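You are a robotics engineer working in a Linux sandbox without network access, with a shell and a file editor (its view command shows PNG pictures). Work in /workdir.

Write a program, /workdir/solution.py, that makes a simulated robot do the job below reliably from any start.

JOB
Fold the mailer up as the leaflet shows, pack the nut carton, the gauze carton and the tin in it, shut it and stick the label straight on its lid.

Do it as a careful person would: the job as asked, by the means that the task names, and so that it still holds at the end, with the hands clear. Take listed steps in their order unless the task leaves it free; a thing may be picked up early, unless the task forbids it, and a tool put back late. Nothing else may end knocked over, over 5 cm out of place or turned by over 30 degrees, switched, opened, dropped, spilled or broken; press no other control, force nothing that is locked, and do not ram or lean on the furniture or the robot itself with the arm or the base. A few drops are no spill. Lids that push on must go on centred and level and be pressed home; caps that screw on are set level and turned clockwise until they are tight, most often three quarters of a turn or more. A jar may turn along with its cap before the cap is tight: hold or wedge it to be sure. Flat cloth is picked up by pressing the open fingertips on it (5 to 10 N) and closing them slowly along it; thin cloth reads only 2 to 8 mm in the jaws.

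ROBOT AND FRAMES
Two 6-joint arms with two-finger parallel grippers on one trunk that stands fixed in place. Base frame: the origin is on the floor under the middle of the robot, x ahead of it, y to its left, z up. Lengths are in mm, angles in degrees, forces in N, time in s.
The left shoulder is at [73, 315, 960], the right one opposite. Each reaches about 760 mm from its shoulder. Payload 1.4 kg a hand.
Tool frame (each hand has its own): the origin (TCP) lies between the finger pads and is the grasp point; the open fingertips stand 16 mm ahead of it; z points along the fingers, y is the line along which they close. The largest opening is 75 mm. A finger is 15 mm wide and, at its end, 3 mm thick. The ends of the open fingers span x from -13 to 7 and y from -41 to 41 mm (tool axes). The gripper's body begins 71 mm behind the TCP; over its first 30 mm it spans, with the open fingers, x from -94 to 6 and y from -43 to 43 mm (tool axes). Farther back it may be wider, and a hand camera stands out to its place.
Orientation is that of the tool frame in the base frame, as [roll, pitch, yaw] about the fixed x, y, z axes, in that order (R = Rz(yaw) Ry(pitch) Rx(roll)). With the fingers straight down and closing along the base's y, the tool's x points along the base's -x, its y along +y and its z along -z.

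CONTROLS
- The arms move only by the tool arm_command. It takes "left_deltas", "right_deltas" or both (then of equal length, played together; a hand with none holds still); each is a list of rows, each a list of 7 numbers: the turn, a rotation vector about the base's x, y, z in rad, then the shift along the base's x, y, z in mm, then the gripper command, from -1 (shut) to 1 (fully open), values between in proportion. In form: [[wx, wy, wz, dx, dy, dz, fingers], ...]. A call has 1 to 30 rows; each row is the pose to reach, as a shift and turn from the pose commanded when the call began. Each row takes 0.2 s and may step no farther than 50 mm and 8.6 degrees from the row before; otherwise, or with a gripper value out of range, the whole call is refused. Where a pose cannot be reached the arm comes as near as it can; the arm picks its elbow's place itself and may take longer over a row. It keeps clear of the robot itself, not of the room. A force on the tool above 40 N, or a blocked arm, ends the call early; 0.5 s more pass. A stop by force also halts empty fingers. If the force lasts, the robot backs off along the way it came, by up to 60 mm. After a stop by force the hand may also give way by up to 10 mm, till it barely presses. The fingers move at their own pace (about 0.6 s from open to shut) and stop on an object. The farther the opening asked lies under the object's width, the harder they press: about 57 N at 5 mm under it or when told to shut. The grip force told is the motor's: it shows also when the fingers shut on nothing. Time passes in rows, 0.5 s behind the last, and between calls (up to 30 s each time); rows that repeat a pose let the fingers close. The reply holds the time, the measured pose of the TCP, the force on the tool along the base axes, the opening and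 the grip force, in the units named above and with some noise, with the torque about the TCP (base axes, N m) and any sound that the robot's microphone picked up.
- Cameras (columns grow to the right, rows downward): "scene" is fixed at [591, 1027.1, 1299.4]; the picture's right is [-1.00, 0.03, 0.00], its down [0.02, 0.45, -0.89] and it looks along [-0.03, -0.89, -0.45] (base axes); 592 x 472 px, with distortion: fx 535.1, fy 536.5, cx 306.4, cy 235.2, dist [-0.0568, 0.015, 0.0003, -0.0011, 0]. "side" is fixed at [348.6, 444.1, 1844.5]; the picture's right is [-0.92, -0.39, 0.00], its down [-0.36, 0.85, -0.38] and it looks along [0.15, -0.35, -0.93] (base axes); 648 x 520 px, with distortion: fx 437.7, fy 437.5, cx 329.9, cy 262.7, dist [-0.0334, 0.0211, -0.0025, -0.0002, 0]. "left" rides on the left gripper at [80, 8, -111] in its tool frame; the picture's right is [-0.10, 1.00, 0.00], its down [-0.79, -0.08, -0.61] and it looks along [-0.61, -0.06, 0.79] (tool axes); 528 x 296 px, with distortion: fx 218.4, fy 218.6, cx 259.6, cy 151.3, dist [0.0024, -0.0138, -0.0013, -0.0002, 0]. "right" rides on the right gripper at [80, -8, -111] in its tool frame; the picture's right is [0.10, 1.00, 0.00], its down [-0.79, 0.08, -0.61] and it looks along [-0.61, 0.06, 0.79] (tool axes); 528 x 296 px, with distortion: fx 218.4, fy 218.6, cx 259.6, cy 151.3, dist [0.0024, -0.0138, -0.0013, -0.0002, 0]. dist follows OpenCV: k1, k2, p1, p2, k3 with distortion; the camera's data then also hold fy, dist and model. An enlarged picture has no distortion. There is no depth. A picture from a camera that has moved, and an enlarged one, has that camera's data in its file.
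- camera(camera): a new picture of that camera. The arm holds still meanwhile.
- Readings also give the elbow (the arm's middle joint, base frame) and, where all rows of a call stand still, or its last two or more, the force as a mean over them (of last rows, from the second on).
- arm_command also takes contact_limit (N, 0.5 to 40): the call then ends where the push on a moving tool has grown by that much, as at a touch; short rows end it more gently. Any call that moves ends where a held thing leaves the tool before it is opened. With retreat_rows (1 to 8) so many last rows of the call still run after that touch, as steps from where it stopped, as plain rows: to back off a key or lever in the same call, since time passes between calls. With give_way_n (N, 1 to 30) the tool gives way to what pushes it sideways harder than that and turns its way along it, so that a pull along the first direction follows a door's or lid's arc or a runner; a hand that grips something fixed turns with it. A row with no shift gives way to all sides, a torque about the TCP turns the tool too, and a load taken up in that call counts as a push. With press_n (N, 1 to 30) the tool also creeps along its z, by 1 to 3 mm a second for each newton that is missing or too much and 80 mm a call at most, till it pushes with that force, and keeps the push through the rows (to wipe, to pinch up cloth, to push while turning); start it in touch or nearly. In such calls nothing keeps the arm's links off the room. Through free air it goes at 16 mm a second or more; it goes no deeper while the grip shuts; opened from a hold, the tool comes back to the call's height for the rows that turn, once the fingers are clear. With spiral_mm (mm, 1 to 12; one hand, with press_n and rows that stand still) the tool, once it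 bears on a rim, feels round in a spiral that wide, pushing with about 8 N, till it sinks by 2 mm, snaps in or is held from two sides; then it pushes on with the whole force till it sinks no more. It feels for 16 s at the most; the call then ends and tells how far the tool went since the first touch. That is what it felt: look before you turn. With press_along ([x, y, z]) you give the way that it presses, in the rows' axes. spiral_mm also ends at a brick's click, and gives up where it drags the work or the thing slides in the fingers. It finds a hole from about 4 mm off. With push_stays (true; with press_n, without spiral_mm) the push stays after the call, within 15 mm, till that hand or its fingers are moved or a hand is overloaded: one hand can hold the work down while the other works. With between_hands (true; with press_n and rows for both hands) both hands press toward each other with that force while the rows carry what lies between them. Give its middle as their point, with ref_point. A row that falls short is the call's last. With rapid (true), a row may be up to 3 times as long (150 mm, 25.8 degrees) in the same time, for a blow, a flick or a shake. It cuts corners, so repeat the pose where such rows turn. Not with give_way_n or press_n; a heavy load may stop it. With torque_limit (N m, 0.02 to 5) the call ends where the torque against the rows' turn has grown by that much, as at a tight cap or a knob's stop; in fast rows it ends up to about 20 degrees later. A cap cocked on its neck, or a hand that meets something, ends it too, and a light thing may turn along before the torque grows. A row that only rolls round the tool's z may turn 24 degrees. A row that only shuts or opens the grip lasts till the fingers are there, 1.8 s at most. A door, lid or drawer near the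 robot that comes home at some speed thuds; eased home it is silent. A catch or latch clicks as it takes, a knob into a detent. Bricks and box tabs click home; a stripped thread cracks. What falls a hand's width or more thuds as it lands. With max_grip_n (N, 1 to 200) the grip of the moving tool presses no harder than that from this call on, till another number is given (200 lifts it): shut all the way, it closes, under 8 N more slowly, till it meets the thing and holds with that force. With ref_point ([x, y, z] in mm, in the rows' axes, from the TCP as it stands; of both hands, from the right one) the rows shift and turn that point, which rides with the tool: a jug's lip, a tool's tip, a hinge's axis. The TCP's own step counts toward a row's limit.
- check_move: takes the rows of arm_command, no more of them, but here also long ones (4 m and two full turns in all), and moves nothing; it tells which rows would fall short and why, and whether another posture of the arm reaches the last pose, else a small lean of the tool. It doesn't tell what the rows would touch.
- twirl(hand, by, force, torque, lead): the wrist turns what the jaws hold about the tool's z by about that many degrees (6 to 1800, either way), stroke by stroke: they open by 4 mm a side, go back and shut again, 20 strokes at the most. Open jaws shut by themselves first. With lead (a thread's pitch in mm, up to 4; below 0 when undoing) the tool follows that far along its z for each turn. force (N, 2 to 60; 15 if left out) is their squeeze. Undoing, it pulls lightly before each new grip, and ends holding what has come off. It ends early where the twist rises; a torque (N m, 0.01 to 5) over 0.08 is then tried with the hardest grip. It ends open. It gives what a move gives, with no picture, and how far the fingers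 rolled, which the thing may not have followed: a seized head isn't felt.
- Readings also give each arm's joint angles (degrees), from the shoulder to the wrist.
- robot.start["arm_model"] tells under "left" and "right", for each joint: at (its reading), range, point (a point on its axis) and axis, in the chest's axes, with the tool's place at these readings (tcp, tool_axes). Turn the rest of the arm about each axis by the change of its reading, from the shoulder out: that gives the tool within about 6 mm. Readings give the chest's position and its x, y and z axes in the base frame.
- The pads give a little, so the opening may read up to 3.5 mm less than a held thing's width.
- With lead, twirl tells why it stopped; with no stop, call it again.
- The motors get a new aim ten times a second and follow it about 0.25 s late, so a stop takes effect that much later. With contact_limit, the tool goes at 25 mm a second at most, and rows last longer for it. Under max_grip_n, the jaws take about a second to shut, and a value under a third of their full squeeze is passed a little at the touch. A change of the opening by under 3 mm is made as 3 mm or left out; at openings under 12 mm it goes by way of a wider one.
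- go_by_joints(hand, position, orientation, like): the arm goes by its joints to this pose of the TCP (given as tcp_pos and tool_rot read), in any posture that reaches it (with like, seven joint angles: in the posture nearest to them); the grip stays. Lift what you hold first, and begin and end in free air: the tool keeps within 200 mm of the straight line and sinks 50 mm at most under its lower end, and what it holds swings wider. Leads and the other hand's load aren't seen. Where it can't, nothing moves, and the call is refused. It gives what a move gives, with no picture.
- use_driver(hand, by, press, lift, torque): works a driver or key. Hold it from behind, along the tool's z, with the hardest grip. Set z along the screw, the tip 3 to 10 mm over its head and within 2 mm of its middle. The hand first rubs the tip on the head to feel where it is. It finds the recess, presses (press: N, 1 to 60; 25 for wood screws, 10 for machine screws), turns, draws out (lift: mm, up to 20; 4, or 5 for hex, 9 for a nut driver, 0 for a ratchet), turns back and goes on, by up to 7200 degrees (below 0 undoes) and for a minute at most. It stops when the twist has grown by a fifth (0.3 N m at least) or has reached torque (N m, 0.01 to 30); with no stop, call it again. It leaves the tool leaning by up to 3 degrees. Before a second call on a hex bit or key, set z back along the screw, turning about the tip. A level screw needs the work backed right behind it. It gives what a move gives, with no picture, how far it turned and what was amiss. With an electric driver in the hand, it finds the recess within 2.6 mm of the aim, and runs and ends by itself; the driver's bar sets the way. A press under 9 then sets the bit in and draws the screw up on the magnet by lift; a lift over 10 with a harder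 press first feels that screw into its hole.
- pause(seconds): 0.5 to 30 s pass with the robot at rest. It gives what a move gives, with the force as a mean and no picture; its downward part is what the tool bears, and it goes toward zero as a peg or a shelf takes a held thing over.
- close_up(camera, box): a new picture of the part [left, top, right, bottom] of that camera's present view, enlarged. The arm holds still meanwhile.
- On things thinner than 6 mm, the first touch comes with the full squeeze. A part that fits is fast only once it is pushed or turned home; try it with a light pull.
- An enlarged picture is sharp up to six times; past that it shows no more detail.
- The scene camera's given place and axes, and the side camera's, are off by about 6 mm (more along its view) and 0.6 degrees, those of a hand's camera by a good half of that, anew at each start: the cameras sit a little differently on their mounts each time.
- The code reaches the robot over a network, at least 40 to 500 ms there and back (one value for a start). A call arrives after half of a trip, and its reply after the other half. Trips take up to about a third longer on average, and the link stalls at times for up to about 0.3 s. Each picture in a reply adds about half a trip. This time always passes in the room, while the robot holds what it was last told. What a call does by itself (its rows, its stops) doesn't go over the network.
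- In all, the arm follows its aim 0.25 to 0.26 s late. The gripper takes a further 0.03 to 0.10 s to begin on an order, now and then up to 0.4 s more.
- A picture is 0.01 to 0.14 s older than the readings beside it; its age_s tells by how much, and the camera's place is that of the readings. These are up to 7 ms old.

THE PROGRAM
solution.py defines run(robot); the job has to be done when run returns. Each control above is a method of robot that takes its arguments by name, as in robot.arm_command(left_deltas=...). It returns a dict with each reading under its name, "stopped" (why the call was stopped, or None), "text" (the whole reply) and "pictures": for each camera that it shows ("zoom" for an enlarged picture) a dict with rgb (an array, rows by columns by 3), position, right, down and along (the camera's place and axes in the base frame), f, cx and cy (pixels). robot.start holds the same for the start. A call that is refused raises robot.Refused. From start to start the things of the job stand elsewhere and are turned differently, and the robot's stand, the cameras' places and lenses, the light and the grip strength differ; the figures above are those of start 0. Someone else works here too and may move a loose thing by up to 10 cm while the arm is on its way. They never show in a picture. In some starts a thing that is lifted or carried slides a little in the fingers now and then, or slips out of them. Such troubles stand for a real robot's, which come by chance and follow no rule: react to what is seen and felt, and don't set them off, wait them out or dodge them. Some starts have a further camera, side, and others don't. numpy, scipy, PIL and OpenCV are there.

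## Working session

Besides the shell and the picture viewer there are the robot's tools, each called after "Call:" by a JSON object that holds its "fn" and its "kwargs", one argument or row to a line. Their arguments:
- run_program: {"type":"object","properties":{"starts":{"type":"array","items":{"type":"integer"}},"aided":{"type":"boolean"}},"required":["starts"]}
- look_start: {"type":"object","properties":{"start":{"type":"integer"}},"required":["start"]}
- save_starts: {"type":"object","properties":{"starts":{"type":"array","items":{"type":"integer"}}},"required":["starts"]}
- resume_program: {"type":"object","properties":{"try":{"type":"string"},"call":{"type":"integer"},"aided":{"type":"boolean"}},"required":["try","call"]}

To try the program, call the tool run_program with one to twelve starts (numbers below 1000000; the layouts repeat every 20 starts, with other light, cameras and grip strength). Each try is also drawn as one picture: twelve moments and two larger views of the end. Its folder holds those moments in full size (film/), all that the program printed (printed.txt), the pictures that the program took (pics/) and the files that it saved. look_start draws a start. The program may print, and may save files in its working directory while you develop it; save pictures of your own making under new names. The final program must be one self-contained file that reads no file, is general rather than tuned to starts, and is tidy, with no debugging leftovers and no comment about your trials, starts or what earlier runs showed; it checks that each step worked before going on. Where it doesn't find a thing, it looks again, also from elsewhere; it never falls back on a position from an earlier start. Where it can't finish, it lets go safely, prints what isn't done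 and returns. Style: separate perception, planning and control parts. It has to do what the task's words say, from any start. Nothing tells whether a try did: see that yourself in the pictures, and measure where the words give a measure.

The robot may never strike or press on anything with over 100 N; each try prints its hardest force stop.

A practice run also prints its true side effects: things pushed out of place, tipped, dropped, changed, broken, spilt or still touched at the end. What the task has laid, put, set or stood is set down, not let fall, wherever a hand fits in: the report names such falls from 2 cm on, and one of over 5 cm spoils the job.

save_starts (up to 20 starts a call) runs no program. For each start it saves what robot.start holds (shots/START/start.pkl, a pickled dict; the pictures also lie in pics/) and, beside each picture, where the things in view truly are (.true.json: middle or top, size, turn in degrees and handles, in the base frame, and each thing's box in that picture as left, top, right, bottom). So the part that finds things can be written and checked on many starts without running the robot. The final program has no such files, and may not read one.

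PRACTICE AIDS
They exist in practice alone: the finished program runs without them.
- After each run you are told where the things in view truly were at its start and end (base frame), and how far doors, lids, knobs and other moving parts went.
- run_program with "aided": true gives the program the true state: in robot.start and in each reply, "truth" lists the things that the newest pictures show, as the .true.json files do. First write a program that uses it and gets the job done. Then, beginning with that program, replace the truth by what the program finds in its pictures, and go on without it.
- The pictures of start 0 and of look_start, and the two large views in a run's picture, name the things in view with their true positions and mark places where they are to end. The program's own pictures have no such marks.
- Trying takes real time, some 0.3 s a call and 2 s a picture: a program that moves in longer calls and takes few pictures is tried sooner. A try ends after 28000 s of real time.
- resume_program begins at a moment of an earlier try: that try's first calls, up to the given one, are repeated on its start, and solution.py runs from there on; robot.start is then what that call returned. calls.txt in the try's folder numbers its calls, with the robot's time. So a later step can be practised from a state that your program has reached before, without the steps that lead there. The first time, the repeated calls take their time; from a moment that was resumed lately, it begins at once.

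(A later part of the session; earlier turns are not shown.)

Call:
{"fn": "resume_program", "kwargs": {
  "try": "008_start1",
  "call": 61
}}

```text
start 1: the program ran to its end; ended at 133 s after 49 calls; force stops 0; side effects: none; picture: runs/019_start1/film.png
truly, at the start (base frame, mm): mailer middle [404.0, -60.0, 741.0], turned -97.0 degrees; nut carton middle [609.0, 330.0, 758.0], turned 74.0 degrees; mailer inside top [408.0, -60.0, 743.0], turned -97.0 degrees; gauze carton middle [537.0, 351.0, 758.0], turned 74.0 degrees; tin middle [462.0, 372.0, 758.0], turned 74.0 degrees; label middle [484.0, -322.0, 815.0], turned -72.0 degrees; mailer right inner wall middle [379.0, -259.0, 741.0], turned to 0.0 degrees (shut 90.0, open 0.0); mailer right wall top middle [384.0, -222.0, 741.0], turned to 0.0 degrees (shut 90.0, open 0.0); label feeder middle [522.0, -309.0, 777.0], turned -72.0 degrees; mailer right outer wall middle [388.0, -183.0, 741.0], turned to -0.0 degrees (shut 90.0, open 0.0); mailer right front ear middle [303.0, -157.0, 741.0], turned to -0.0 degrees (shut 90.0, open 0.0); mailer right back ear middle [478.0, -179.0, 741.0], turned to 0.0 degrees (shut 90.0, open 0.0); order parts board middle [537.0, 351.0, 745.0], turned 74.0 degrees; mailer right lid wing middle [567.0, -184.0, 741.0], turned to 0.0 degrees (shut 90.0, open 0.0); mailer front wall middle [315.0, -49.0, 741.0], turned to 0.0 degrees (shut 90.0, open 0.0)
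truly, at the end (base frame, mm): mailer middle [404.0, -60.0, 741.0], turned -97.0 degrees; nut carton middle [609.0, 330.0, 758.0], turned 74.0 degrees; mailer inside top [408.0, -60.0, 743.0], turned -97.0 degrees; gauze carton middle [537.0, 351.0, 758.0], turned 74.0 degrees; tin middle [462.0, 372.0, 758.0], turned 74.0 degrees; label middle [484.0, -322.0, 815.0], turned -72.0 degrees; mailer right inner wall middle [379.0, -259.0, 741.0], turned to 0.0 degrees (shut 90.0, open 0.0); mailer right wall top middle [384.0, -222.0, 741.0], turned to 0.0 degrees (shut 90.0, open 0.0); order parts board middle [537.0, 351.0, 745.0], turned 74.0 degrees; mailer left inner wall middle [428.0, 140.0, 741.0], turned to 0.0 degrees (shut 90.0, open 0.0); label feeder middle [522.0, -309.0, 777.0], turned -72.0 degrees; mailer right outer wall middle [388.0, -183.0, 741.0], turned to -0.0 degrees (shut 90.0, open 0.0); mailer left wall top middle [424.0, 102.0, 741.0], turned to 0.0 degrees (shut 90.0, open 0.0); mailer right front ear middle [303.0, -157.0, 741.0], turned to -0.0 degrees (shut 90.0, open 0.0); mailer left front ear middle [330.0, 59.0, 741.0], turned to -0.0 degrees (shut 90.0, open 0.0); mailer right back ear middle [478.0, -179.0, 741.0], turned to 0.0 degrees (shut 90.0, open 0.0)
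truly, parts that move: mailer right inner wall turns from 90 (shut) to 0 (open) degrees: 0 at the start, 0 to 0 on the way, 0 at the end; mailer right wall top turns from 90 (shut) to 0 (open) degrees: 0 at the start, 0 to 0 on the way, 0 at the end; mailer right outer wall turns from 90 (shut) to 0 (open) degrees: -0 at the start, -0 to -0 on the way, -0 at the end; mailer right front ear turns from 90 (shut) to 0 (open) degrees: -0 at the start, -0 to -0 on the way, -0 at the end; mailer right back ear turns from 90 (shut) to 0 (open) degrees: 0 at the start, 0 to 0 on the way, 0 at the end; mailer right lid wing turns from 90 (shut) to 0 (open) degrees: 0 at the start, 0 to 0 on the way, 0 at the end; mailer front wall turns from 90 (shut) to 0 (open) degrees: 0 at the start, 0 to 0 on the way, 0 at the end; mailer left inner wall turns from 90 (shut) to 0 (open) degrees: 0 at the start, 0 to 0 on the way, 0 at the end
rm would meet the robot's body; short by 165.0 mm and 0.0 degrees; no clear posture reaches the last po
t45 50 700 left hand would fall short: row 3 (row 3: the arm would meet the robot's body; short by 244.0 mm and 0.0 degrees; no clear posture reaches the last po
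t45 50 740 left hand would fall short: row 3 (row 3: the arm would meet the robot's body; short by 222.0 mm and 0.0 degrees; no clear posture reaches the last po
t45 50 790 left hand would fall short: row 3 (row 3: the arm would meet the robot's body; short by 173.0 mm and 0.0 degrees; no clear posture reaches the last po
t45 50 840 left hand would fall short: row 3 (row 3: the arm would meet the robot's body; short by 97.0 mm and 0.0 degrees; no clear posture reaches the last pos
t45 50 880 left hand would fall short: row 3 (row 3: the arm would meet the robot's body; short by 62.0 mm and 0.0 degrees; no clear posture reaches the last pos
t45 50 920 left hand would fall short: row 3 (row 3: the arm would meet the robot's body; short by 62.0 mm and 0.0 degrees; no clear posture reaches the last pos
t45 150 740 left hand would fall short: row 3 (row 3: the arm would meet the robot's body; short by 222.0 mm and 0.0 degrees; no clear posture reaches the last po
hands 0 0 every row is in reach
hands 0 1 left hand would fall short: row 3 (row 3: the arm would meet the other arm; short by 6.0 mm and 0.0 degrees; another posture of the arm reaches the last pose)
right hand would fall short: row 2, 3 (row 2: the arm would meet the ot
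hands 0.5 0 every row is in reach
hands 0.5 1 left hand would fall short: row 19 (row 19: the arm would meet the other arm; short by 4.0 mm and 0.0 degrees; another posture of the arm reaches the last pose)
hands 1 0 every row is in reach
hands 1 1 every row is in reach
off [-0.3  0.  -0.1] [array([ 0.1, -0.5,  0.9]), array([-0.5, -0.7, -1.3]), array([0.2, 1.2, 0.9]), array([-1.2,  0.1, -0.9])]
off [  9.7 -10.4   9.6] [array([ 9.4, -9. , 10.5]), array([ 10.5, -10.5,   8.5]), array([  8.9, -10.8,  10.9]), array([ 10. , -11.2,   8.6])]
time_s: 125.2
left_tcp_pos: [320.8, 330.5, 856.4]
left_tool_rot: [-174.2, 4.0, 178.4]
left_ft_force: [-0.9, -0.6, -0.6]
left_torque: [0.06, 0.0, -0.03]
left_finger_gap: 0.0
left_finger_force: 41.6
left_joint angles: [-9.0, 11.4, 0.0, 120.9, 44.9, 83.5, -10.7]
left_elbow: [131.1, 310.9, 1219.1]
right [324.3 326.6 863. ]
off [ 0.  -0.3  0.5] [array([0.1, 0.3, 1.6]), array([-0.7, -0.4, -0.3]), array([ 0.3, -0.4,  1.6]), array([ 0.3, -0.7, -0.9])]
```

```bash
cd /workdir && head -32 runs/019*/printed.txt | sed 's/left hand out of reach, approached as far as the arm can//' | cut -c1-400
```

```text
{'stopped': None, 'text': "left hand would fall short: row 3 (row 3: the arm would meet the robot's body; short by 108.0 mm and 0.0 degrees; no clear posture reaches the last pose from here)", 'left hand would fall short': "row 3 (row 3: the arm would meet the robot's body; short by 108.0 mm and 0.0 degrees; no clear posture reaches the last pose from here)", 'pictures': {}}
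camL 50 700 left hand would fall short: row 3 (row 3: the arm would meet the robot's body; short by 109.0 mm and 0.0 degrees; no clear posture reaches the last po
camL 50 740 left hand would fall short: row 3 (row 3: the arm would meet the robot's body; short by 109.0 mm and 0.0 degrees; no clear posture reaches the last po
camL 50 790 left hand would fall short: row 3 (row 3: the arm would meet the robot's body; short by 89.0 mm and 0.0 degrees; no clear posture reaches the last pos
camL 50 840 left hand would fall short: row 3 (row 3: the arm would meet the robot's body; short by 71.0 mm and 0.0 degrees; no clear posture reaches the last pos
camL 50 880 every row is in reach
camL 50 920 every row is in reach
camL 150 740 left hand would fall short: row 3 (row 3: the arm would meet the robot's body; short by 108.0 mm and 0.0 degrees; no clear posture reaches the last po
camBack 50 700 left hand would fall short: row 3 (row 3: the arm would meet the robot's body; short by 165.0 mm and 0.0 degrees; no clear posture reaches the last po
camBack 50 740 left hand would fall short: row 3 (row 3: the arm would meet the robot's body; short by 70.0 mm and 0.0 degrees; no clear posture reaches the last pos
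camBack 50 790 left hand would fall short: row 3 (row 3: the arm would meet the robot's body; short by 70.0 mm and 0.0 degrees; no clear posture reaches the last pos
camBack 50 840 left hand would fall short: row 3 (row 3: the arm would meet the robot's body; short by 69.0 mm and 0.0 degrees; no clear posture reaches the last pos
camBack 50 880 every row is in reach
camBack 50 920 every row is in reach
camBack 150 740 left hand would fall short: row 3 (row 3: the arm would meet the robot's body; short by 69.0 mm and 0.0 degrees; no clear posture reaches the last pos
t30 50 700 left hand would fall short: row 3 (row 3: the arm would meet the robot's body; short by 187.0 mm and 0.0 degrees; no clear posture reaches the last po
t30 50 740 left hand would fall short: row 3 (row 3: the arm would meet the robot's body; short by 165.0 mm and 0.0 degrees; no clear posture reaches the last po
t30 50 790 left hand would fall short: row 3 (row 3: the arm would meet the robot's body; short by 154.0 mm and 0.0 degrees; no clear posture reaches the last po
t30 50 840 left hand would fall short: row 3 (row 3: the arm would meet the robot's body; short by 81.0 mm and 0.0 degrees; no clear posture reaches the last pos
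t30 50 880 left hand would fall short: row 3 (row 3: the arm would meet the robot's body; short by 25.0 mm and 0.0 degrees; no clear posture reaches the last pos
t30 50 920 left hand would fall short: row 3 (row 3: the arm would meet the robot's body; short by 25.0 mm and 0.0 degrees; no clear posture reaches the last pos
t30 150 740 left hand would fall short: row 3 (row 3: the arm would meet the robot's body; short by 165.0 mm and 0.0 degrees; no clear posture reaches the last po
t45 50 700 left hand would fall short: row 3 (row 3: the arm would meet the robot's body; short by 244.0 mm and 0.0 degrees; no clear posture reaches the last po
t45 50 740 left hand would fall short: row 3 (row 3: the arm would meet the robot's body; short by 222.0 mm and 0.0 degrees; no clear posture reaches the last po
t45 50 790 left hand would fall short: row 3 (row 3: the arm would meet the robot's body; short by 173.0 mm and 0.0 degrees; no clear posture reaches the last po
t45 50 840 left hand would fall short: row 3 (row 3: the arm would meet the robot's body; short by 97.0 mm and 0.0 degrees; no clear posture reaches the last pos
t45 50 880 left hand would fall short: row 3 (row 3: the arm would meet the robot's body; short by 62.0 mm and 0.0 degrees; no clear posture reaches the last pos
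t45 50 920 left hand would fall short: row 3 (row 3: the arm would meet the robot's body; short by 62.0 mm and 0.0 degrees; no clear posture reaches the last pos
t45 150 740 left hand would fall short: row 3 (row 3: the arm would meet the robot's body; short by 222.0 mm and 0.0 degrees; no clear posture reaches the last po
hands 0 0 every row is in reach
hands 0 1 left hand would fall short: row 3 (row 3: the arm would meet the other arm; short by 6.0 mm and 0.0 degrees; another posture of the arm reaches the last pose)
right hand would fall short: row 2, 3 (row 2: the arm would meet the ot
```

```bash
cd /workdir
sed -i 's/for F,v in ((3,1),(4,1),(2,1)):/for F,v in ((6,1),(7,1),(5,1)):/' /tmp/e.py; ./mk.sh 008 cal < /tmp/e.py
```

```text
resume 008_start1 call ['61', '103.4'] 103.4
```

Call:
{"fn": "resume_program", "kwargs": {
  "try": "008_start1",
  "call": 61,
  "aided": true
}}

```text
start 1: the program ran to its end; ended at 651 s after 73 calls; force stops 0; side effects: parcel is still touched; parcel front is still touched; picture: runs/020_start1/film.png
truly, at the start (base frame, mm): mailer middle [404.0, -60.0, 741.0], turned -97.0 degrees; nut carton middle [609.0, 330.0, 758.0], turned 74.0 degrees; mailer inside top [408.0, -60.0, 743.0], turned -97.0 degrees; gauze carton middle [537.0, 351.0, 758.0], turned 74.0 degrees; tin middle [462.0, 372.0, 758.0], turned 74.0 degrees; label middle [484.0, -322.0, 815.0], turned -72.0 degrees; mailer right inner wall middle [379.0, -259.0, 741.0], turned to 0.0 degrees (shut 90.0, open 0.0); mailer right wall top middle [384.0, -222.0, 741.0], turned to 0.0 degrees (shut 90.0, open 0.0); label feeder middle [522.0, -309.0, 777.0], turned -72.0 degrees; mailer right outer wall middle [388.0, -183.0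, 741.0], turned to -0.0 degrees (shut 90.0, open 0.0); mailer right front ear middle [303.0, -157.0, 741.0], turned to -0.0 degrees (shut 90.0, open 0.0); mailer right back ear middle [478.0, -179.0, 741.0], turned to 0.0 degrees (shut 90.0, open 0.0); order parts board middle [537.0, 351.0, 745.0], turned 74.0 degrees; mailer right lid wing middle [567.0, -184.0, 741.0], turned to 0.0 degrees (shut 90.0, open 0.0); mailer front wall middle [315.0, -49.0, 741.0], turned to 0.0 degrees (shut 90.0, open 0.0)
truly, at the end (base frame, mm): mailer middle [403.0, -61.0, 742.0], turned -97.0 degrees; nut carton middle [609.0, 330.0, 758.0], turned 74.0 degrees; mailer inside top [407.0, -61.0, 743.0], turned -97.0 degrees; gauze carton middle [537.0, 351.0, 758.0], turned 74.0 degrees; tin middle [462.0, 372.0, 758.0], turned 74.0 degrees; label middle [484.0, -322.0, 815.0], turned -72.0 degrees; mailer right front ear middle [302.0, -158.0, 742.0], turned to 0.0 degrees (shut 90.0, open 0.0); mailer left front ear middle [325.0, 30.0, 765.0], turned to 99.7 degrees (shut 90.0, open 0.0); mailer right outer wall middle [388.0, -184.0, 741.0], turned to 0.0 degrees (shut 90.0, open 0.0); mailer front wall middle [314.0, -50.0, 742.0], turned to -0.0 degrees (shut 90.0, open 0.0); mailer right wall top middle [383.0, -222.0, 742.0], turned to -0.0 degrees (shut 90.0, open 0.0); mailer right inner wall middle [378.0, -260.0, 742.0], turned to 0.0 degrees (shut 90.0, open 0.0); mailer left outer wall middle [418.0, 62.0, 742.0], turned to -0.0 degrees (shut 90.0, open 0.0); mailer right back ear middle [477.0, -180.0, 742.0], turned to 0.0 degrees (shut 90.0, open 0.0); mailer back wall middle [492.0, -72.0, 742.0], turned to -0.0 degrees (shut 90.0, open 0.0); mailer left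 wall top middle [423.0, 101.0, 742.0], turned to 0.0 degrees (shut 90.0, open 0.0)
truly, parts that move: mailer right inner wall turns from 90 (shut) to 0 (open) degrees: 0 at the start, 0 to 0 on the way, 0 at the end; mailer right wall top turns from 90 (shut) to 0 (open) degrees: 0 at the start, 0 to 0 on the way, -0 at the end; mailer right outer wall turns from 90 (shut) to 0 (open) degrees: -0 at the start, -0 to -0 on the way, 0 at the end; mailer right front ear turns from 90 (shut) to 0 (open) degrees: -0 at the start, -0 to -0 on the way, 0 at the end; mailer right back ear turns from 90 (shut) to 0 (open) degrees: 0 at the start, 0 to 0 on the way, 0 at the end; mailer right lid wing turns from 90 (shut) to 0 (open) degrees: 0 at the start, 0 to 0 on the way, 0 at the end; mailer front wall turns from 90 (shut) to 0 (open) degrees: 0 at the start, 0 to 0 on the way, -0 at the end; mailer left inner wall turns from 90 (shut) to 0 (open) degrees: 0 at the start, 0 to 0 on the way, 0 at the end
down [-139.4  -89.4    0.6] [-1.  0.  6.] {} 0 -97.0
push [-131.4  -87.9    1.1] [-8. -5.  4.] {} 0 -97.0
3 [-131.3  -87.9    1. ] [-3.  4. -2.] {'feL': 0.2} 0 -97.0
6 [-131.3  -87.9    2.5] [-2.  4. -2.] {'feL': 1.8} 0 -97.0
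10 [-130.8  -88.1    5.9] [-5.  1. -2.] {'feL': 5.8} 0 -97.0
15 [-130.4  -87.9   10.2] [-5.  0. -3.] {'feL': 10.9} 0 -97.0
22 [-130.1  -88.4   12.8] [-6. -0. -3.] {'feL': 14.0} 0 -97.0
30 [-128.3  -88.3   18.5] [-4.  0. -3.] {'feL': 20.9} 0 -97.0
rel [-144.4  -87.3   29. ] [ 2.  4. -1.] {'feL': 4.6} 0 -97.0
24.6 hold 0 back to 9.3
88.8 hold 0 back to 44.7
90.8 hold 0 back to 48.0
90.8 hold 0 back to 49.8
89.9 hold 0 back to 50.6
91.5 hold 5 back to 52.9
90.2 hold 10 back to 52.9
91.9 hold 30 back to 53.4
91.4 hold 60 back to 53.4
92.9 hold 120 back to 54.0
91.8 hold 0 back to 54.0
169.3 hold 0 back to 92.1
166.0 hold 30 back to 98.5
167.2 hold 60 back to 99.7
wait [-34.6 -87.1  55.8] [-0.  1. -2.] {'feL': 99.7} 0 -97.0
```

```bash
cd /workdir
cat > src/plan.py <<'E'


BEAM_FRONT, BEAM_TOP = 166.0, 862.0
HAND_MARGINS = vec(*[0, 2, 5, 7] * 2, 8, 8, 10, 8, 8)
OTHER = {'left': 'right', 'right': 'left'}


class Failed(Exception):
    """A step could not be done."""


class Goal:
    """A true tool pose to pass through: the opening there, a force to push with, and the folds expected by then."""

    def __init__(self, pose, gap=None, push=(0, 0, 0), folds=None):
        self.pose, self.gap, self.push, self.folds = pose, gap, vec(*push), folds or {}


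def thinned(points, cell):
    return points[np.unique(np.round(points / cell).astype(int), axis=0, return_index=True)[1]]


def filled(solid, cell):
    """Points spread through a convex solid."""
    size = np.linalg.norm(np.ptp(solid, axis=0))
    shares = np.linspace(0, 1, int(size / cell) + 2)[:, None, None, None]
    return thinned((solid[:, None] * shares + solid[None] * (1 - shares)).reshape(-1, 3), cell)


class Shape:
    """Convex solids that move together."""

    def __init__(self, solids, cell):
        planes = [np.unique(ConvexHull(s).equations.round(4), axis=0) for s in solids]
        self.solids, self.planes = solids, np.vstack(planes)
        self.first = np.cumsum([0] + [len(p) for p in planes[:-1]])
        self.points = thinned(np.vstack([filled(s, cell) for s in solids]), cell)
        self.low, self.high = self.points.min(0) - 50, self.points.max(0) + 50

    def distances(self, pose, cloud):
        """From each solid to the nearest point of the cloud, 50 mm at most."""
        local = apply(inverse(pose), cloud)
        local = local[((local > self.low) & (local < self.high)).all(1)]
        if not len(local):
            return np.full(len(self.first), 50.0)
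        heights = self.planes[:, :3] @ local.T + self.planes[:, 3:]
        return np.minimum([part.max(0).min() for part in np.split(heights, self.first[1:])], 50)


@lru_cache(None)
def hand_shape(hand, gap):
    return Shape(hand_solids(hand, gap), 12)


ARM_SHAPES = [(link, Shape([solid], 25)) for link, solid in ARM_SOLIDS]


def _panel_points():
    grid = np.mgrid[-240:241:8, -128:297:8].reshape(2, -1).T
    points = {}
    for index, name in enumerate(PANELS):
        flat = np.vstack([grid[off_outline(name, grid) < 0], EDGE_POINT[EDGE_PANEL == index]])
        points[name] = np.column_stack([flat, np.full(len(flat), CARD / 2)])
    return points


PANEL_POINTS = _panel_points()


def foremost(R, direction, gap=0.0):
    """The point of the fingertips (tool frame) that leads when the tool, turned by R, goes this way."""
    corners = np.array([(x, k * (gap / 2 + y), 16) for x in (-3, 6) for y in (0, 2) for k in (-1, 1)])
    weights = np.exp(2 * corners @ (R.T @ unit(direction)))
    return weights @ corners / weights.sum()


def placed(R, point, part=TIP):
    """The tool pose that brings this part of the tool to a point."""
    return frame(R, point - R @ part)


def fan(R, leans=(0,), swings=(0,), twists=(0,), weights=(1, 1, 1)):
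    """Orientations round R, each with a cost: leant about its x, swung about the closing line, twisted about the
    fingers; and each of them also half a turn round."""
    out = []
    for angles in product(leans, swings, twists):
        turned = R @ rot((1, 0, 0), angles[0]) @ rot((0, 1, 0), angles[1]) @ rot(UP, angles[2])
        cost = np.dot(weights, np.square(angles)) / 900
        out += [(cost, turned), (cost, turned * (-1, -1, 1))]
    return out


def facing(z, y):
    """Tool orientation with the fingers along z, closing along y."""
    return aim(z, np.cross(y, z))


class Planner:
    """Finds hand orientations and ways that are in reach and clear of everything."""

    def __init__(self, world):
        self.world, self.things = world, {}
        self.random = np.random.default_rng(0)

    def mailer_cloud(self, folds=None):
        frames = self.world.panels(**(folds or {}))
        cloud = np.vstack([apply(frames[name], points) for name, points in PANEL_POINTS.items()])
        return cloud[cloud[:, 2] > TABLE + 4]

    def arm_cloud(self, hand, pose, gap):
        parts, q = [apply(pose, hand_shape(hand, round(gap)).points)], joints_for(hand, pose)
        if q is not None:
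            frames = link_frames(hand, q)
            parts += [apply(frames[link], shape.points) for link, shape in ARM_SHAPES]
        return np.vstack(parts)

    def swept(self, hand, goals):
        return thinned(np.vstack([self.arm_cloud(hand, g.pose, g.gap) for g in goals]), 12)

    def room(self, folds=None):
        return np.vstack([self.mailer_cloud(folds), *self.things.values()])

    def joint_room(self, hand, q, push=None):
        """How many degrees the tightest joint has left while it pushes."""
        q = q - self.world.x[self.world.at[hand]][:6]
        both = np.array([q, q if push is None or not push.any() else q + strain(hand, q, push)])
        return min((both - LIMITS[:, 0]).min(), (LIMITS[:, 1] - both).min(), both[:, 2].min() - 25) - 3

    def clearance(self, hand, q, gap, room, arms, tips=None):
        """What is left over the margins round the arm. Fingertips may touch unless they are given a margin."""
        frames, shape = link_frames(hand, q), hand_shape(hand, round(gap))
        heights = np.array([(solid @ frames[6][2, :3]).min() for solid in shape.solids]) + frames[6][2, 3] - TABLE - CARD
        left = np.minimum(shape.distances(frames[6], room), heights)
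        if tips is None:
            left[[0, 4]] = 50
        left = (left - np.maximum(HAND_MARGINS, tips or 0)).min()
        own = np.vstack([apply(frames[6], shape.points)] + [apply(frames[k], s.points) for k, s in ARM_SHAPES[1:]])
        left = min(left, np.maximum(own[:, 0] - BEAM_FRONT, own[:, 2] - BEAM_TOP).min() - 8)
        left = min(left, shape.distances(frames[6], arms).min() - 22)
        near = np.vstack([arms, room[::4]])
        for link, part in ARM_SHAPES:
            left = min(left, part.distances(frames[link], near if link > 1 else own[:len(shape.points)])[0] - 15)
        return left

    def choose(self, hand, options, path, arms=np.zeros((0, 3)), least=0.0):
        """Of options (cost, *arguments), the one whose path(*arguments) is cheapest, counting want of room.
        Returns its cost and its goals."""
        rooms, best = {}, (np.inf, None)
        for cost, *arguments in sorted(options, key=lambda option: option[0]):
            if cost >= best[0]:
                break
            goals = path(*arguments)
            joints = [joints_for(hand, g.pose) for g in goals]
            if any(q is None or self.joint_room(hand, q) < 0 for q in joints):
                continue
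            slack = min(self.joint_room(hand, q, g.push) for q, g in zip(joints, goals))
            cost += np.inf if slack < 0 else max(0, 1 - slack / 8) ** 2
            tight = 0.0
            for q, goal in sorted(zip(joints, goals), key=lambda _: self.random.random()):
                if cost + tight >= best[0]:
                    break
                key = tuple(goal.folds.items())
                if key not in rooms:
                    rooms[key] = self.room(goal.folds)
                left = self.clearance(hand, q, goal.gap, rooms[key], arms)
                tight = max(tight, np.inf if left < least else 2 * max(0, 1 - left / 8) ** 2)
            if cost + tight < best[0]:
                best = cost + tight, goals
        if best[1] is None:
            raise Failed(f'no clear pose for the {hand} hand')
        return best

    def route(self, hand, start, end, gap, arms):
        """Joint angles along a clear way between two poses."""
        room, a, b = self.room(), joints_for(hand, start), joints_for(hand, end)
        if a is None or b is None:
            raise Failed(f'the {hand} hand cannot get there')
        ends = [(q, min(0.0, self.clearance(hand, q, gap, room, arms, 14) - 1)) for q in (a, b)]

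        def steps(p, q):
            return np.linspace(p, q, int(np.abs((q - p) * (1, 1, 1, .6, .5, .3)).max() / 1.5) + 2)[1:]

        def clear(p, q):
            for s in self.random.permutation(steps(p, q)):
                allowed = min(0.0, *(short * (1 - np.abs(s - e).max() / 25) for e, short in ends))
                if self.clearance(hand, s, gap, room, arms, 14) < allowed:
                    return False
            return True

        def beside(pose, spread):
            shift = self.random.uniform(0, spread) * UP - self.random.uniform(0, spread) * pose[:3, 2]
            turn = rot_of(self.random.normal(0, spread / 500, 3))
            q = joints_for(hand, frame(turn @ pose[:3, :3], pose[:3, 3] + shift + self.random.normal(0, spread / 3, 3)))
            return q if q is not None and self.joint_room(hand, q) > 0 else None

        trees, way = ([[a]], [[b]]), [a, b] if clear(a, b) else None
        for attempt in range(400):
            if way:
                break
            mine, theirs = trees[attempt % 2], trees[1 - attempt % 2]
            branch = mine[self.random.integers(len(mine))]
            q = beside(link_frames(hand, branch[-1])[6], self.random.uniform(30, 130))
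            if q is not None and clear(branch[-1], q):
                mine.append(branch + [q])
                meet = min(theirs, key=lambda other: np.abs(other[-1] - q).sum())
                if clear(q, meet[-1]):
                    way = (mine[-1] + meet[::-1])[::-1 if attempt % 2 else 1]
        if not way:
            raise Failed(f'no clear way for the {hand} hand')
        for i in range(len(way) - 2, 0, -1):
            if clear(way[i - 1], way[i + 1]):
                del way[i]
        return [s for p, q in zip(way, way[1:]) for s in steps(p, q)[::-2][::-1]]


def prying(world, crease, panel, edge, inward, force, angle):
    """One finger's pad bears on the cut edge of a flat panel and carries it up by friction."""
    def at(a):
        F = world.panels(**{crease: a})[panel]
        return apply(F, (*edge, -1)), F[:3, :3] @ unit((*inward, 0))
    now = world.folds[crease]
    arc = [(a, *at(a)) for a in np.linspace(now, angle, 6)]
    _, start, ahead = arc[0]
    gap = 60.0

    def path(R):
        part = foremost(R, -UP, gap)
        part[1] = np.sign(part[1]) * gap / 2
        goals = [Goal(placed(R, start - back * ahead + up * UP, part), gap) for back, up in ((12, 35), (9, 10), (7, 0))]
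        goals += [Goal(placed(R, p, part), gap, force * way - UP * (a == now), {crease: a}) for a, p, way in arc]
        _, p, way = arc[-1]
        return goals + [Goal(placed(R, p - back * way, part), gap, folds={crease: angle}) for back in (3, 20)]
    return fan(facing(0.25 * ahead - UP, ahead), (-7, 0, 7), range(-60, 61, 10), weights=(8, .3, 0)), path


def sweeping(world, crease, panel, spot, angle, lever_moment, start=None):
    """The shut fingertips push on a panel's outer face and take it round its crease."""
    now = world.folds[crease]
    pivot, out = vec(*PANELS[crease][1], CARD / 2), vec(*PANELS[crease][2], 0)
    lever = (vec(*spot, 0) - pivot) @ out
    arc = []
    for a in np.linspace(now, angle, int(abs(angle - now) / 15) + 2):
        F = world.panels(**{crease: a})[panel]
        arc.append((a, apply(F, (*spot, 0)), F[:3, 2], lever_moment / lever * min(1, (a - now) / 35)))

    def path(R):
        goals = [Goal(placed(R, p, foremost(R, way)), 0, force * way, {crease: a}) for a, p, way, force in arc]
        _, p, way, _ = arc[0]
        first = placed(R, p - 9 * way, foremost(R, way))
        first[2, 3] += max(0, TABLE + 3 - apply(first, foremost(R, -UP))[2])
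        rest = {crease: 0.6 * angle}
        back = [Goal(g.pose, 0, folds={crease: max(g.folds[crease], 0.6 * angle)}) for g in goals[::-1]
                if g.folds[crease] > 0.6 * angle - 25]
        return ([Goal(frame(p=35 * (-R[:, 2] if start is None else start)) @ first, 0), Goal(first, 0)] + goals + back +
                [Goal(back[-1].pose @ frame(p=(0, 0, -45)), 0, folds=rest)])
    return path


def holding(world, hand, spots, force, states):
    """The shut fingertips press a flat panel on the table, at one of these spots (cost, x, y), while the mailer goes
    through these states."""
    inward = world.ground[:3, 0] * SIDE[hand]
    turns = fan(facing(0.3 * inward - UP, world.ground[:3, 1]), range(-45, 46, 15), range(-36, 37, 12), (-45, 0, 45, 90),
                (.5, .5, .01))

    def path(R, spot):
        p, part = apply(world.ground, (*spot, CARD)), foremost(R, -UP)
        goals = [Goal(placed(R, p - 30 * R[:, 2], part), 0), Goal(placed(R, p + 6 * UP, part), 0),
                 Goal(placed(R, p - UP, part), 0)]
        return goals + [Goal(placed(R, p, part), 0, -force * UP, folds) for folds in states]
    return [(cost + more, R, spot) for cost, R in turns for more, *spot in spots], path
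E
python3 - <<'E'
import re
s=open('/workdir/src/geo.py').read()
s=s.replace("import numpy as np\nimport cv2\nfrom scipy.optimize import nnls\n","from functools import lru_cache\nfrom itertools import product\n\nimport cv2\nimport numpy as np\nfrom scipy.optimize import nnls\nfrom scipy.spatial import ConvexHull\n")
s=s[:s.index("\n\ndef reach_margin")]
s=s.replace('''def rot(axis, degrees):
    return cv2.Rodrigues(unit(axis) * np.radians(degrees))[0]''','''def rot(axis, degrees):
    return cv2.Rodrigues(unit(axis) * np.radians(degrees))[0]''')
open('/workdir/src/geo.py','w').write(s)
s=open('/workdir/src/world.py').read()
s=s.replace('''def weight_torques(''','''def strain(hand, q, push):
    """How far (degrees) the soft joints' aims have to lie beyond them for the fingertips to push with this force."""
    frames = link_frames(hand, q)
    return np.degrees(joint_levers(hand, frames, apply(frames[6], TIP)) @ push / 1000 / STIFFNESS)


def weight_torques(''').replace("MID_JOINTS = vec(35, 40, 85, 35, 90, 0)\n","MID_JOINTS = vec(35, 40, 85, 35, 90, 0)\nSTIFFNESS = vec(80, 80, 80, 10, 10, 10)\n")
open('/workdir/src/world.py','w').write(s)
s=open('/workdir/src/ctl.py').read()
s=s.replace("STIFFNESS = vec(80, 80, 80, 10, 10, 10)\n","")
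s=s[:s.index("class Failed")]+s[s.index("class Rig"):s.index("\n\ndef goal_slides")]
s=s.replace('''            frames = link_frames(hand, q)
            strain = np.degrees(joint_levers(hand, frames, apply(frames[6], TIP)) @ goal.push / 1000 / STIFFNESS)
            share = np.clip(np.abs(strain) / DEAD_UP, 0, 1)
            ahead = lead(heading) * (1 - share) + lead(np.where(heading * strain < 0, heading * goal_slides(goal), np.sign(strain))) * share
            aim = np.clip(q + ahead + strain, LIMITS[:, 0] + .7, LIMITS[:, 1] - .7)
''','''            aim = np.clip(q + lead(heading) + strain(hand, q, goal.push), LIMITS[:, 0] + .7, LIMITS[:, 1] - .7)
''')
s=s.replace('''            if self.reply['stopped']:
                for h in steps:
                    self.aimed[h] = read_pose(self.reply, h)
''','''            if self.reply['stopped'] or 'out of reach' in self.reply['text']:
                for h in [h for h in steps if self.reply['stopped'] or h + ' hand out of reach' in self.reply['text']]:
                    self.adrift.add(h)
                    self.aimed[h] = read_pose(self.reply, h)
''')
s=s.replace("        self.sounds = []\n","        self.sounds, self.adrift = [], set()\n")
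s=s.replace('''            count = 1 + int(max(max(np.divide(apart(last[h].pose, ends[h].pose), (speed, turn))) for h in paths))
''','''            count = 1 + int(max(max(*np.divide(apart(last[h].pose, ends[h].pose), (speed, turn)),
                                    np.linalg.norm(ends[h].push - last[h].push) / 2) for h in paths))
''')
s=s.replace('''    def settle(self''','''    def regain(self, hand):
        """After a call that ended early the commanded pose is unknown: in free air, command it anew."""
        if hand in self.adrift:
            pose = read_pose(self.reply, hand)
            try:
                self.reply = self.robot.go_by_joints(
                    hand=hand, position=pose[:3, 3].tolist(),
                    orientation=Rotation.from_matrix(pose[:3, :3]).as_euler('xyz', degrees=True).tolist())
            except self.robot.Refused:
                return
            self.aimed[hand], self.goal[hand] = pose, self.tool(hand)
            self.adrift.remove(hand)

    def wait(self, seconds):
        self.reply = self.robot.pause(seconds=seconds)
        self.after_call()

    def settle(self''')
open('/workdir/src/ctl.py','w').write(s)
s=open('/workdir/src/dev.py').read()
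s=s.replace("r.extra=d['extra']","r.extra=d['extra'];r.__dict__.setdefault('adrift',set())")
s=s.replace("        s.note(s.reply)\n    def note","        s.note(s.reply)\n        with open('log.pkl','ab') as f: pickle.dump({h:(s.joints(h),joints_for(h,s.aimed[h]),s.heading[h],s.force(h),s.reply[h+'_torque'],s.push[h]) for h in HANDS if h not in s.adrift},f)\n    def note")
s=s.replace("if 'now' in t: DevRig.fresh[SHORT[t['name'][7:]]]=t['now']","if 'now' in t: DevRig.fresh[SHORT[t['name'][7:]]]=DevRig.known[SHORT[t['name'][7:]]]=t['now']").replace("shots=[];","known={};shots=[];")
s=s.replace("if abs(a)>0)","if abs(a)>1.5)")
open('/workdir/src/dev.py','w').write(s)
E
cat > src/job.py <<'E'


BREAKING, BENDING = 2.6, 0.85


def crease_length(crease):
    _, point, out, outline, _ = PANELS[crease]
    o = np.array(outline) - point
    return np.ptp(o[np.abs(o @ out) < 0.01] @ (out[1], -out[0]))


class Job:
    def __init__(self, rig):
        self.rig, self.world = rig, rig.world
        self.planner = Planner(self.world)

    def other_arm(self, hand):
        other = OTHER[hand]
        return self.planner.arm_cloud(other, self.rig.tool(other), self.rig.gap[other])

    def travel(self, hand, goal):
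        rig = self.rig
        rig.regain(hand)
        way = self.planner.route(hand, rig.goal[hand], goal.pose, max(goal.gap, rig.gap[hand]), self.other_arm(hand))
        if not rig.move({hand: [Goal(link_frames(hand, q)[6], goal.gap) for q in way]}, speed=45, turn=8):
            raise Failed(f'the {hand} hand was stopped on its way')

    def lookout(self, hand):
        k = SIDE[hand]
        eye, target = self.world.ground[:3, 3] + (-130, 190 * k, 200), self.world.ground[:3, 3] + (20, 30 * k, 70)
        along = unit(target - eye)
        right = unit(np.cross(along, UP))
        return Goal(frame(np.column_stack([right, np.cross(along, right), along]), eye) @ inverse(MOUNTS[hand]), 0)

    def look(self):
        for hand in HANDS:
            self.travel(hand, self.lookout(hand))
        self.see([self.rig.picture(hand) for hand in HANDS])

    def see(self, views):
        return self.world.observe(views)

    def pair(self, hand, options, path, spots, force):
        """Plan a stroke, and a hold for the other hand that keeps clear of it."""
        other, planner = OTHER[hand], self.planner
        away = self.world.ground[:3, 0] * SIDE[other] - UP
        spot = apply(self.world.ground, (*spots[0][1:], CARD))
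        _, work = planner.choose(hand, options, path, planner.arm_cloud(other, placed(aim(away, -UP), spot), 0))
        states = [g.folds for g in work[::2]]
        _, hold = planner.choose(other, *holding(self.world, other, spots, force, states), planner.swept(hand, work))
        return work, hold[:4]

    def hold(self, hand, hold):
        self.travel(hand, hold[0])
        self.rig.move({hand: hold[1:]}, speed=5)

    def let_go(self, hand, hold):
        self.rig.move({hand: hold[-2::-1]}, speed=10)

    def pry(self, hand, crease, panel, edge, inward, force, spots, angle=50):
        rig, other = self.rig, OTHER[hand]
        work, hold = self.pair(hand, *prying(self.world, crease, panel, edge, inward, force, angle), spots, 16)
        self.hold(other, hold)
        self.travel(hand, work[0])
        rig.move({hand: work[1:2]}, speed=10)
        rig.move({hand: work[2:3]}, speed=2)
        self.trace('down', hand)
        for goal in work[3:-2]:
            rig.move({hand: [goal], other: [Goal(hold[-1].pose, 0, hold[-1].push - 0.6 * goal.push * (1, 1, 0))]}, speed=2)
            self.trace('pry', hand)
        rig.wait(4)
        rig.move({hand: work[-2:], other: hold[-1:]}, speed=6)
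        self.let_go(other, hold)
        self.world.expect(crease, 0.4 * angle, 10)

    def sweep(self, hand, crease, panel, spot, angle, options, spots, start=None):
        rig, other = self.rig, OTHER[hand]
        path = sweeping(self.world, crease, panel, spot, angle, BENDING * crease_length(crease), start)
        work, hold = self.pair(hand, options, path, spots, 16)
        top = max(range(len(work)), key=lambda i: work[i].folds.get(crease, -90))
        self.hold(other, hold)
        self.travel(hand, work[0])
        for i in range(1, top + 1, 3):
            rig.move({hand: work[i:min(i + 3, top + 1)]}, speed=6)
            self.trace('sweep', hand)
        rig.wait(10)
        rig.move({hand: work[top + 1:]}, speed=10)
        self.let_go(other, hold)
        self.world.expect(crease, 0.585 * angle, 10)
E
cat >> src/dev.py <<'E'
class DevJob(Job):
    off=vec(4,0)
    def trace(s,tag,hand): s.rig.say(tag,[hand])
    def pair(s,hand,*a):
        t=time.time();work,hold=Job.pair(s,hand,*a);G=inverse(s.world.ground)
        A,B=G@work[2].pose,G@hold[-1].pose
        print(f'plan {time.time()-t:.0f}s work z',A[:3,2],'x',A[:3,0],'hold',apply(B,TIP).round(),'z',B[:3,2],'x',B[:3,0]);return work,hold
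    def see(s,views):
        r,w=s.rig,s.world;m=r.truth['mailer']
        r.record(views,'look');r.say('look',[])
        w.x[[0,1,5]]=m['centre'][0]+s.off[0],m['centre'][1]+s.off[1],m['yaw'];w.may_have_slid(1,1)
        for k,v in r.fresh.items(): w.expect(k,v,1)
        w.observe(views);print('   saw',w.x[[0,1,5]],' '.join(f'{abbr(n)}={a:.0f}' for n,a in w.folds.items() if abs(a)>1.5))
        r.keep(views[0],True)
E
cat > /tmp/e.py <<'E'
def run(robot):
    w,r=restore(robot,CK);j=DevJob(r);G=w.ground[:3,:3]
    j.planner.things['feeder']=apply(flat_frame(522,-309,-72),filled(_block(-60,60,-85,60,0,76),12))
    j.look()
    j.pry('left','back','wingL',(-100,213.1),(.335,-.942),6,[(0,-10,15),(.3,20,15)],40);j.look()
    j.pry('left','front','front',(-25,-123.9),(0,1),10,[(0,10,-15),(.3,30,0)],55);j.look()
    r.checkpoint('pried')
    G=w.ground[:3,:3]
    j.sweep('left','back','wingL',(-118,185),150,fan(facing(G@(1,.3,-.6),G[:,1]),range(-30,31,15),range(-30,31,15),(-45,0,45,90),(1,1,.1)),[(0,150,0),(.3,190,0)]);j.look();r.snap()
    G=w.ground[:3,:3]
    j.sweep('left','front','front',(-25,-112),150,fan(facing(G@(0,1,-1),G[:,0]),range(-45,46,15),range(-20,21,10),(-45,0,45,90),(.3,1,.1)),[(0,150,0),(.3,190,0)]);j.look();r.snap()
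    r.checkpoint('walls')
E
./mk.sh 008 cal < /tmp/e.py
cat > fake.py <<'E'
"""dry run of solution.py against a kinematic stand-in: catches code and planning errors.  python3 fake.py"""
import sys,time,numpy as np
import solution as S
from solution import *
class Fake:
    Refused=RuntimeError
    def __init__(s):
        d=pickle.loads(zlib.decompress(base64.b64decode(S.CK)));s.P=dict(d['rig']['aimed']);s.g=dict(d['rig']['gap']);s.cams=d['cams'];s.t=0;s.n=0;s.start=s.rep()
    def rep(s):
        r=dict(stopped=None,text='',time_s=round(s.t,1))
        for h in HANDS: r.update({h+'_tcp_pos':s.P[h][:3,3],h+'_tool_rot':Rotation.from_matrix(s.P[h][:3,:3]).as_euler('xyz',degrees=True),h+'_joint angles':np.insert(joints_for(h,s.P[h]),2,0),h+'_finger_gap':s.g[h],h+'_ft_force':[0,0,0],h+'_torque':[0,0,0],h+'_finger_force':0})
        return r
    def arm_command(s,**k):
        s.n+=1
        for h in HANDS:
            if h+'_deltas' in k: d=k[h+'_deltas'][-1];n=len(k[h+'_deltas']);s.P[h]=frame(rot_of(d[:3])@s.P[h][:3,:3],s.P[h][:3,3]+d[3:6]);s.g[h]=(d[6]+1)*37.5
        s.t+=.2*n+.7;return s.rep()
    def pause(s,seconds): s.t+=seconds;return s.rep()
    def camera(s,camera,box=None): p=dict(s.cams[camera],rgb=np.zeros(s.cams[camera]['rgb'],np.uint8));return dict(pictures={camera:p,'zoom':p})
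    close_up=camera
import os;os.makedirs('/tmp/fake',exist_ok=True);os.chdir('/tmp/fake');os.system('rm -f *')
DevJob.see=lambda s,*a,**k:None;DevJob.trace=lambda *a,**k:None
f=Fake();t=time.time();S.run(f);print('calls',f.n,'sim',f.t,'cpu',time.time()-t)
E
OMP_NUM_THREADS=1 python3 fake.py
```

```text
resume 008_start1 call ['61', '103.4'] 103.4
   ! 
   ! Traceback (most recent call last):
  File "/workdir/fake.py", line 23, in <module>
    f=Fake();t=time.time();S.run(f);print('calls',f.n,'sim',f.t,'cpu',time.time()-t)
                           ~~~~~^^^
  File "/workdir/solution.py", line 1236, in run
    j.look()
    ~~~~~~^^
  File "/workdir/solution.py", line 1103, in look
    self.travel(hand, self.lookout(hand))
    ~~~~~~~~~~~^^^^^^^^^^^^^^^^^^^^^^^^^^
  File "/workdir/solution.py", line 1090, in travel
    way = self.planner.route(hand, rig.goal[hand], goal.pose, max(goal.gap, rig.gap[hand]), self.other_arm(hand))
  File "/workdir/solution.py", line 816, in route
    raise Failed(f'no clear way for the {hand} hand')
solution.Failed: no clear way for the right hand
```

```bash
cd /workdir && sed -i "s/if not l.startswith((/if l and not l.startswith((/" src/dev.py && ./mk.sh 008 cal >/dev/null <<'E'
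def run(robot):
    w,r=restore(robot,CK);j=DevJob(r);P=j.planner
    for h in HANDS:
        g=j.lookout(h);q=joints_for(h,g.pose);o=j.lookout(OTHER[h])
        print(g.pose[:3,3],g.pose[:3,2],q,P.clearance(h,q,0,P.room(),np.zeros((0,3)),14),P.clearance(h,q,0,P.room(),P.arm_cloud(OTHER[h],o.pose,0),14))
    t=time.time();room=P.room(dict(back=90,front=90));arms=P.arm_cloud(OTHER[h],o.pose,0)
    for i in range(100): P.clearance(h,q,0,room,arms,14)
    print((time.time()-t)*10,'ms',len(room),len(arms),len(hand_shape(h,0).points),len(hand_shape(h,0).planes))
E
OMP_NUM_THREADS=1 python3 fake.py
```

```text
[358.5  40.9 873.6] [ 0.7 -0.7  0.1] [  38.    75.5  144.8 -137.4   81.2 -173.4] -50.79571356802816 -50.79571356802816
[ 360.6 -164.1  874. ] [0.7 0.7 0.1] [   6.8   83.9  151.1 -154.1   50.4 -168.4] -54.23723372513592 -54.23723372513592
0.39739131927490234 ms 1342 987 604 78
calls 0 sim 0 cpu 0.08150148391723633
```

```bash
cd /workdir && python3 - <<'E'
s=open('src/job.py').read()
a=s.index("    def lookout");b=s.index("    def look(self)")
s=s[:a]+'''    def lookout(self, hand):
        target = self.world.ground[:3, 3] + (10, 0, 60)
        return self.planner.choose(hand, *viewing(hand, target, -55 * SIDE[hand], 36, 330))[1][0]

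'''+s[b:]
open('src/job.py','w').write(s)
s=open('src/plan.py').read()
s=s.replace('''def prying(''','''def viewing(hand, target, bearing, dip, distance):
    """The hand's camera looks at a point, from about this far, along about this bearing and dip."""
    def path(turn, steeper, farther, off):
        along = rot(UP, bearing + turn) @ rot((0, 1, 0), dip + steeper)[:, 0]
        right = unit(np.cross(UP, along))
        axes = rot(right, off) @ np.column_stack([right, np.cross(along, right), along])
        return [Goal(frame(axes, target - along * (distance + farther)) @ inverse(MOUNTS[hand]), 0)]
    changes = product(range(-40, 41, 10), range(-18, 19, 6), (-50, 0, 50), (-16, -8, 0, 8))
    return [(np.square(np.divide(c, (25, 15, 70, 15))).sum(), *c) for c in changes], path


def prying(''')
open('src/plan.py','w').write(s)
E
./mk.sh 008 cal < /tmp/e.py; OMP_NUM_THREADS=1 python3 fake.py
```

```text
resume 008_start1 call ['61', '103.4'] 103.4Traceback (most recent call last):
  File "/workdir/fake.py", line 23, in <module>
    f=Fake();t=time.time();S.run(f);print('calls',f.n,'sim',f.t,'cpu',time.time()-t)
                           ~~~~~^^^
  File "/workdir/solution.py", line 1245, in run
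    j.pry('left','back','wingL',(-100,213.1),(.335,-.942),6,[(0,-10,15),(.3,20,15)],40);j.look()
    ~~~~~^^^^^^^^^^^^^^^^^^^^^^^^^^^^^^^^^^^^^^^^^^^^^^^^^^^^^^^^^^^^^^^^^^^^^^^^^^^^^^
  File "/workdir/solution.py", line 1136, in pry
    work, hold = self.pair(hand, *prying(self.world, crease, panel, edge, inward, force, angle), spots, 16)
                 ~~~~~~~~~^^^^^^^^^^^^^^^^^^^^^^^^^^^^^^^^^^^^^^^^^^^^^^^^^^^^^^^^^^^^^^^^^^^^^^^^^^^^^^^^^
  File "/workdir/solution.py", line 1229, in pair
    t=time.time();work,hold=Job.pair(s,hand,*a);G=inverse(s.world.ground)
                            ~~~~~~~~^^^^^^^^^^^
  File "/workdir/solution.py", line 1122, in pair
    _, work = planner.choose(hand, options, path, planner.arm_cloud(other, placed(aim(away, -UP), spot), 0))
              ~~~~~~~~~~~~~~^^^^^^^^^^^^^^^^^^^^^^^^^^^^^^^^^^^^^^^^^^^^^^^^^^^^^^^^^^^^^^^^^^^^^^^^^^^^^^^^
  File "/workdir/solution.py", line 777, in choose
    raise Failed(f'no clear pose for the {hand} hand')
solution.Failed: no clear pose for the left hand
```

```bash
cd /workdir && cat >> src/dev.py <<'E'
_choose=Planner.choose
def _why(s,hand,options,path,arms=np.zeros((0,3)),**k):
    try: return _choose(s,hand,options,path,arms,**k)
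    except Failed:
        rows=[];E=np.zeros((0,3));rooms={}
        for o in sorted(options,key=lambda o:o[0])[::len(options)//250+1]:
            row=[]
            for g in path(*o[1:]):
                q=joints_for(hand,g.pose);key=str(g.folds)
                if key not in rooms: rooms[key]=s.room(g.folds)
                row.append([-99,0,0,0] if q is None else [s.joint_room(hand,q,g.push),s.clearance(hand,q,g.gap,E,E),s.clearance(hand,q,g.gap,rooms[key],E),s.clearance(hand,q,g.gap,E,arms)])
            row=np.array(row);rows.append((np.minimum(row.min(0),0)[[0,2,3]].sum(),row,path(*o[1:])))
        for sc,row,gs in sorted(rows,key=lambda r:-r[0])[:3]:
            g=gs[row[:,0].argmin()];A=inverse(s.world.ground)@g.pose
            print('  why',hand,'z',A[:3,2],'x',A[:3,0],'[joint,self,room,arms]',row.min(0).round(),'at',row.argmin(0),'of',len(row),'q',joints_for(hand,g.pose))
        raise
Planner.choose=_why
E
./mk.sh 008 cal < /tmp/e.py; export OMP_NUM_THREADS=1; python3 fake.py 2>&1 | grep -v '^ *[~^]' | tail -20 | grep -v '^  File\|^    '
```

```text
resume 008_start1 call ['61', '103.4'] 103.4
  why left z [ 0.6  0.1 -0.8] x [0.7 0.3 0.6] [joint,self,room,arms] [-15. -15. -15. -15.] at [8 2 2 2] of 11 q [ 16.3  58.9  60.5  44.2  52.5 126.8]
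  why left z [ 0.8  0.2 -0.5] x [-0.4 -0.3 -0.9] [joint,self,room,arms] [ 13. -37. -37. -37.] at [0 2 2 2] of 11 q [ 16.4  75.5  40.9  27.5  37.9 -39.1]
  why left z [ 0.7  0.2 -0.6] x [0.6 0.3 0.8] [joint,self,room,arms] [-19. -35. -35. -35.] at [8 2 2 2] of 11 q [ 14.7  56.7  72.1  27.7  44.1 130.4]
Traceback (most recent call last):
solution.Failed: no clear pose for the left hand
```

```bash
cd /workdir && cat > fk.sh <<'E'
#!/bin/bash
cd /workdir; OMP_NUM_THREADS=1 python3 fake.py 2>&1 | grep -v '^ *[~^]' | awk '/^  File/{f=$0;getline;l=$0;next} {if(l!=""){print f;print l;l=""} print}'
E
chmod +x fk.sh; ./mk.sh 008 cal >/dev/null <<'E'
def run(robot):
    w,r=restore(robot,CK);j=DevJob(r);P=j.planner
    for X in (340,370,400,430):
      for Y in (-50,0,50):
        t=''
        for yaw in (-90,-80,-70,-60):
            w.x[[0,1,5]]=X,Y,yaw
            try: c,g=_choose(P,'left',*prying(w,'back','wingL',(-110,209.5),(.335,-.942),6,25));t+=f'  {c:4.1f} {(inverse(w.ground)@g[2].pose)[:3,2]}'
            except Failed: t+='   ---                 '
        print(X,Y,t)
E
./fk.sh
```

```text
340 -50    0.3 [ 0.5 -0.  -0.8]   0.1 [ 0.4 -0.1 -0.9]   0.0 [ 0.2 -0.2 -1. ]   0.0 [ 0.1 -0.2 -1. ]
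340 0    0.3 [ 0.5 -0.  -0.8]   0.1 [ 0.4 -0.1 -0.9]   0.0 [ 0.2 -0.2 -1. ]   0.0 [ 0.1 -0.2 -1. ]
340 50    0.3 [ 0.5 -0.  -0.8]   0.1 [ 0.4 -0.1 -0.9]   0.0 [ 0.2 -0.2 -1. ]   0.0 [ 0.1 -0.2 -1. ]
370 -50    0.5 [ 0.7  0.  -0.7]   0.3 [ 0.5 -0.  -0.8]   0.1 [ 0.4 -0.1 -0.9]   0.0 [ 0.2 -0.2 -1. ]
370 0    0.5 [ 0.7  0.  -0.7]   0.3 [ 0.5 -0.  -0.8]   0.1 [ 0.2 -0.2 -1. ]   0.0 [ 0.2 -0.2 -1. ]
370 50    0.5 [ 0.7  0.  -0.7]   0.1 [ 0.4 -0.1 -0.9]   0.0 [ 0.2 -0.2 -1. ]   0.0 [ 0.2 -0.2 -1. ]
400 -50    1.0 [ 0.6  0.1 -0.8]   0.5 [ 0.7  0.  -0.7]   0.1 [ 0.4 -0.1 -0.9]   0.0 [ 0.2 -0.2 -1. ]
400 0    1.0 [ 0.6  0.1 -0.8]   0.3 [ 0.5 -0.  -0.8]   0.1 [ 0.4 -0.1 -0.9]   0.0 [ 0.2 -0.2 -1. ]
400 50    1.0 [ 0.6  0.1 -0.8]   0.3 [ 0.5 -0.  -0.8]   0.1 [ 0.4 -0.1 -0.9]   0.0 [ 0.2 -0.2 -1. ]
430 -50    ---                    0.7 [ 0.7  0.  -0.7]   0.3 [ 0.5 -0.  -0.8]   0.1 [ 0.4 -0.1 -0.9]
430 0    ---                    0.5 [ 0.7  0.  -0.7]   0.3 [ 0.5 -0.  -0.8]   0.1 [ 0.4 -0.1 -0.9]
430 50    ---                    0.5 [ 0.7  0.  -0.7]   0.3 [ 0.5 -0.  -0.8]   0.1 [ 0.4 -0.1 -0.9]
calls 0 sim 0 cpu 0.8468022346496582
```

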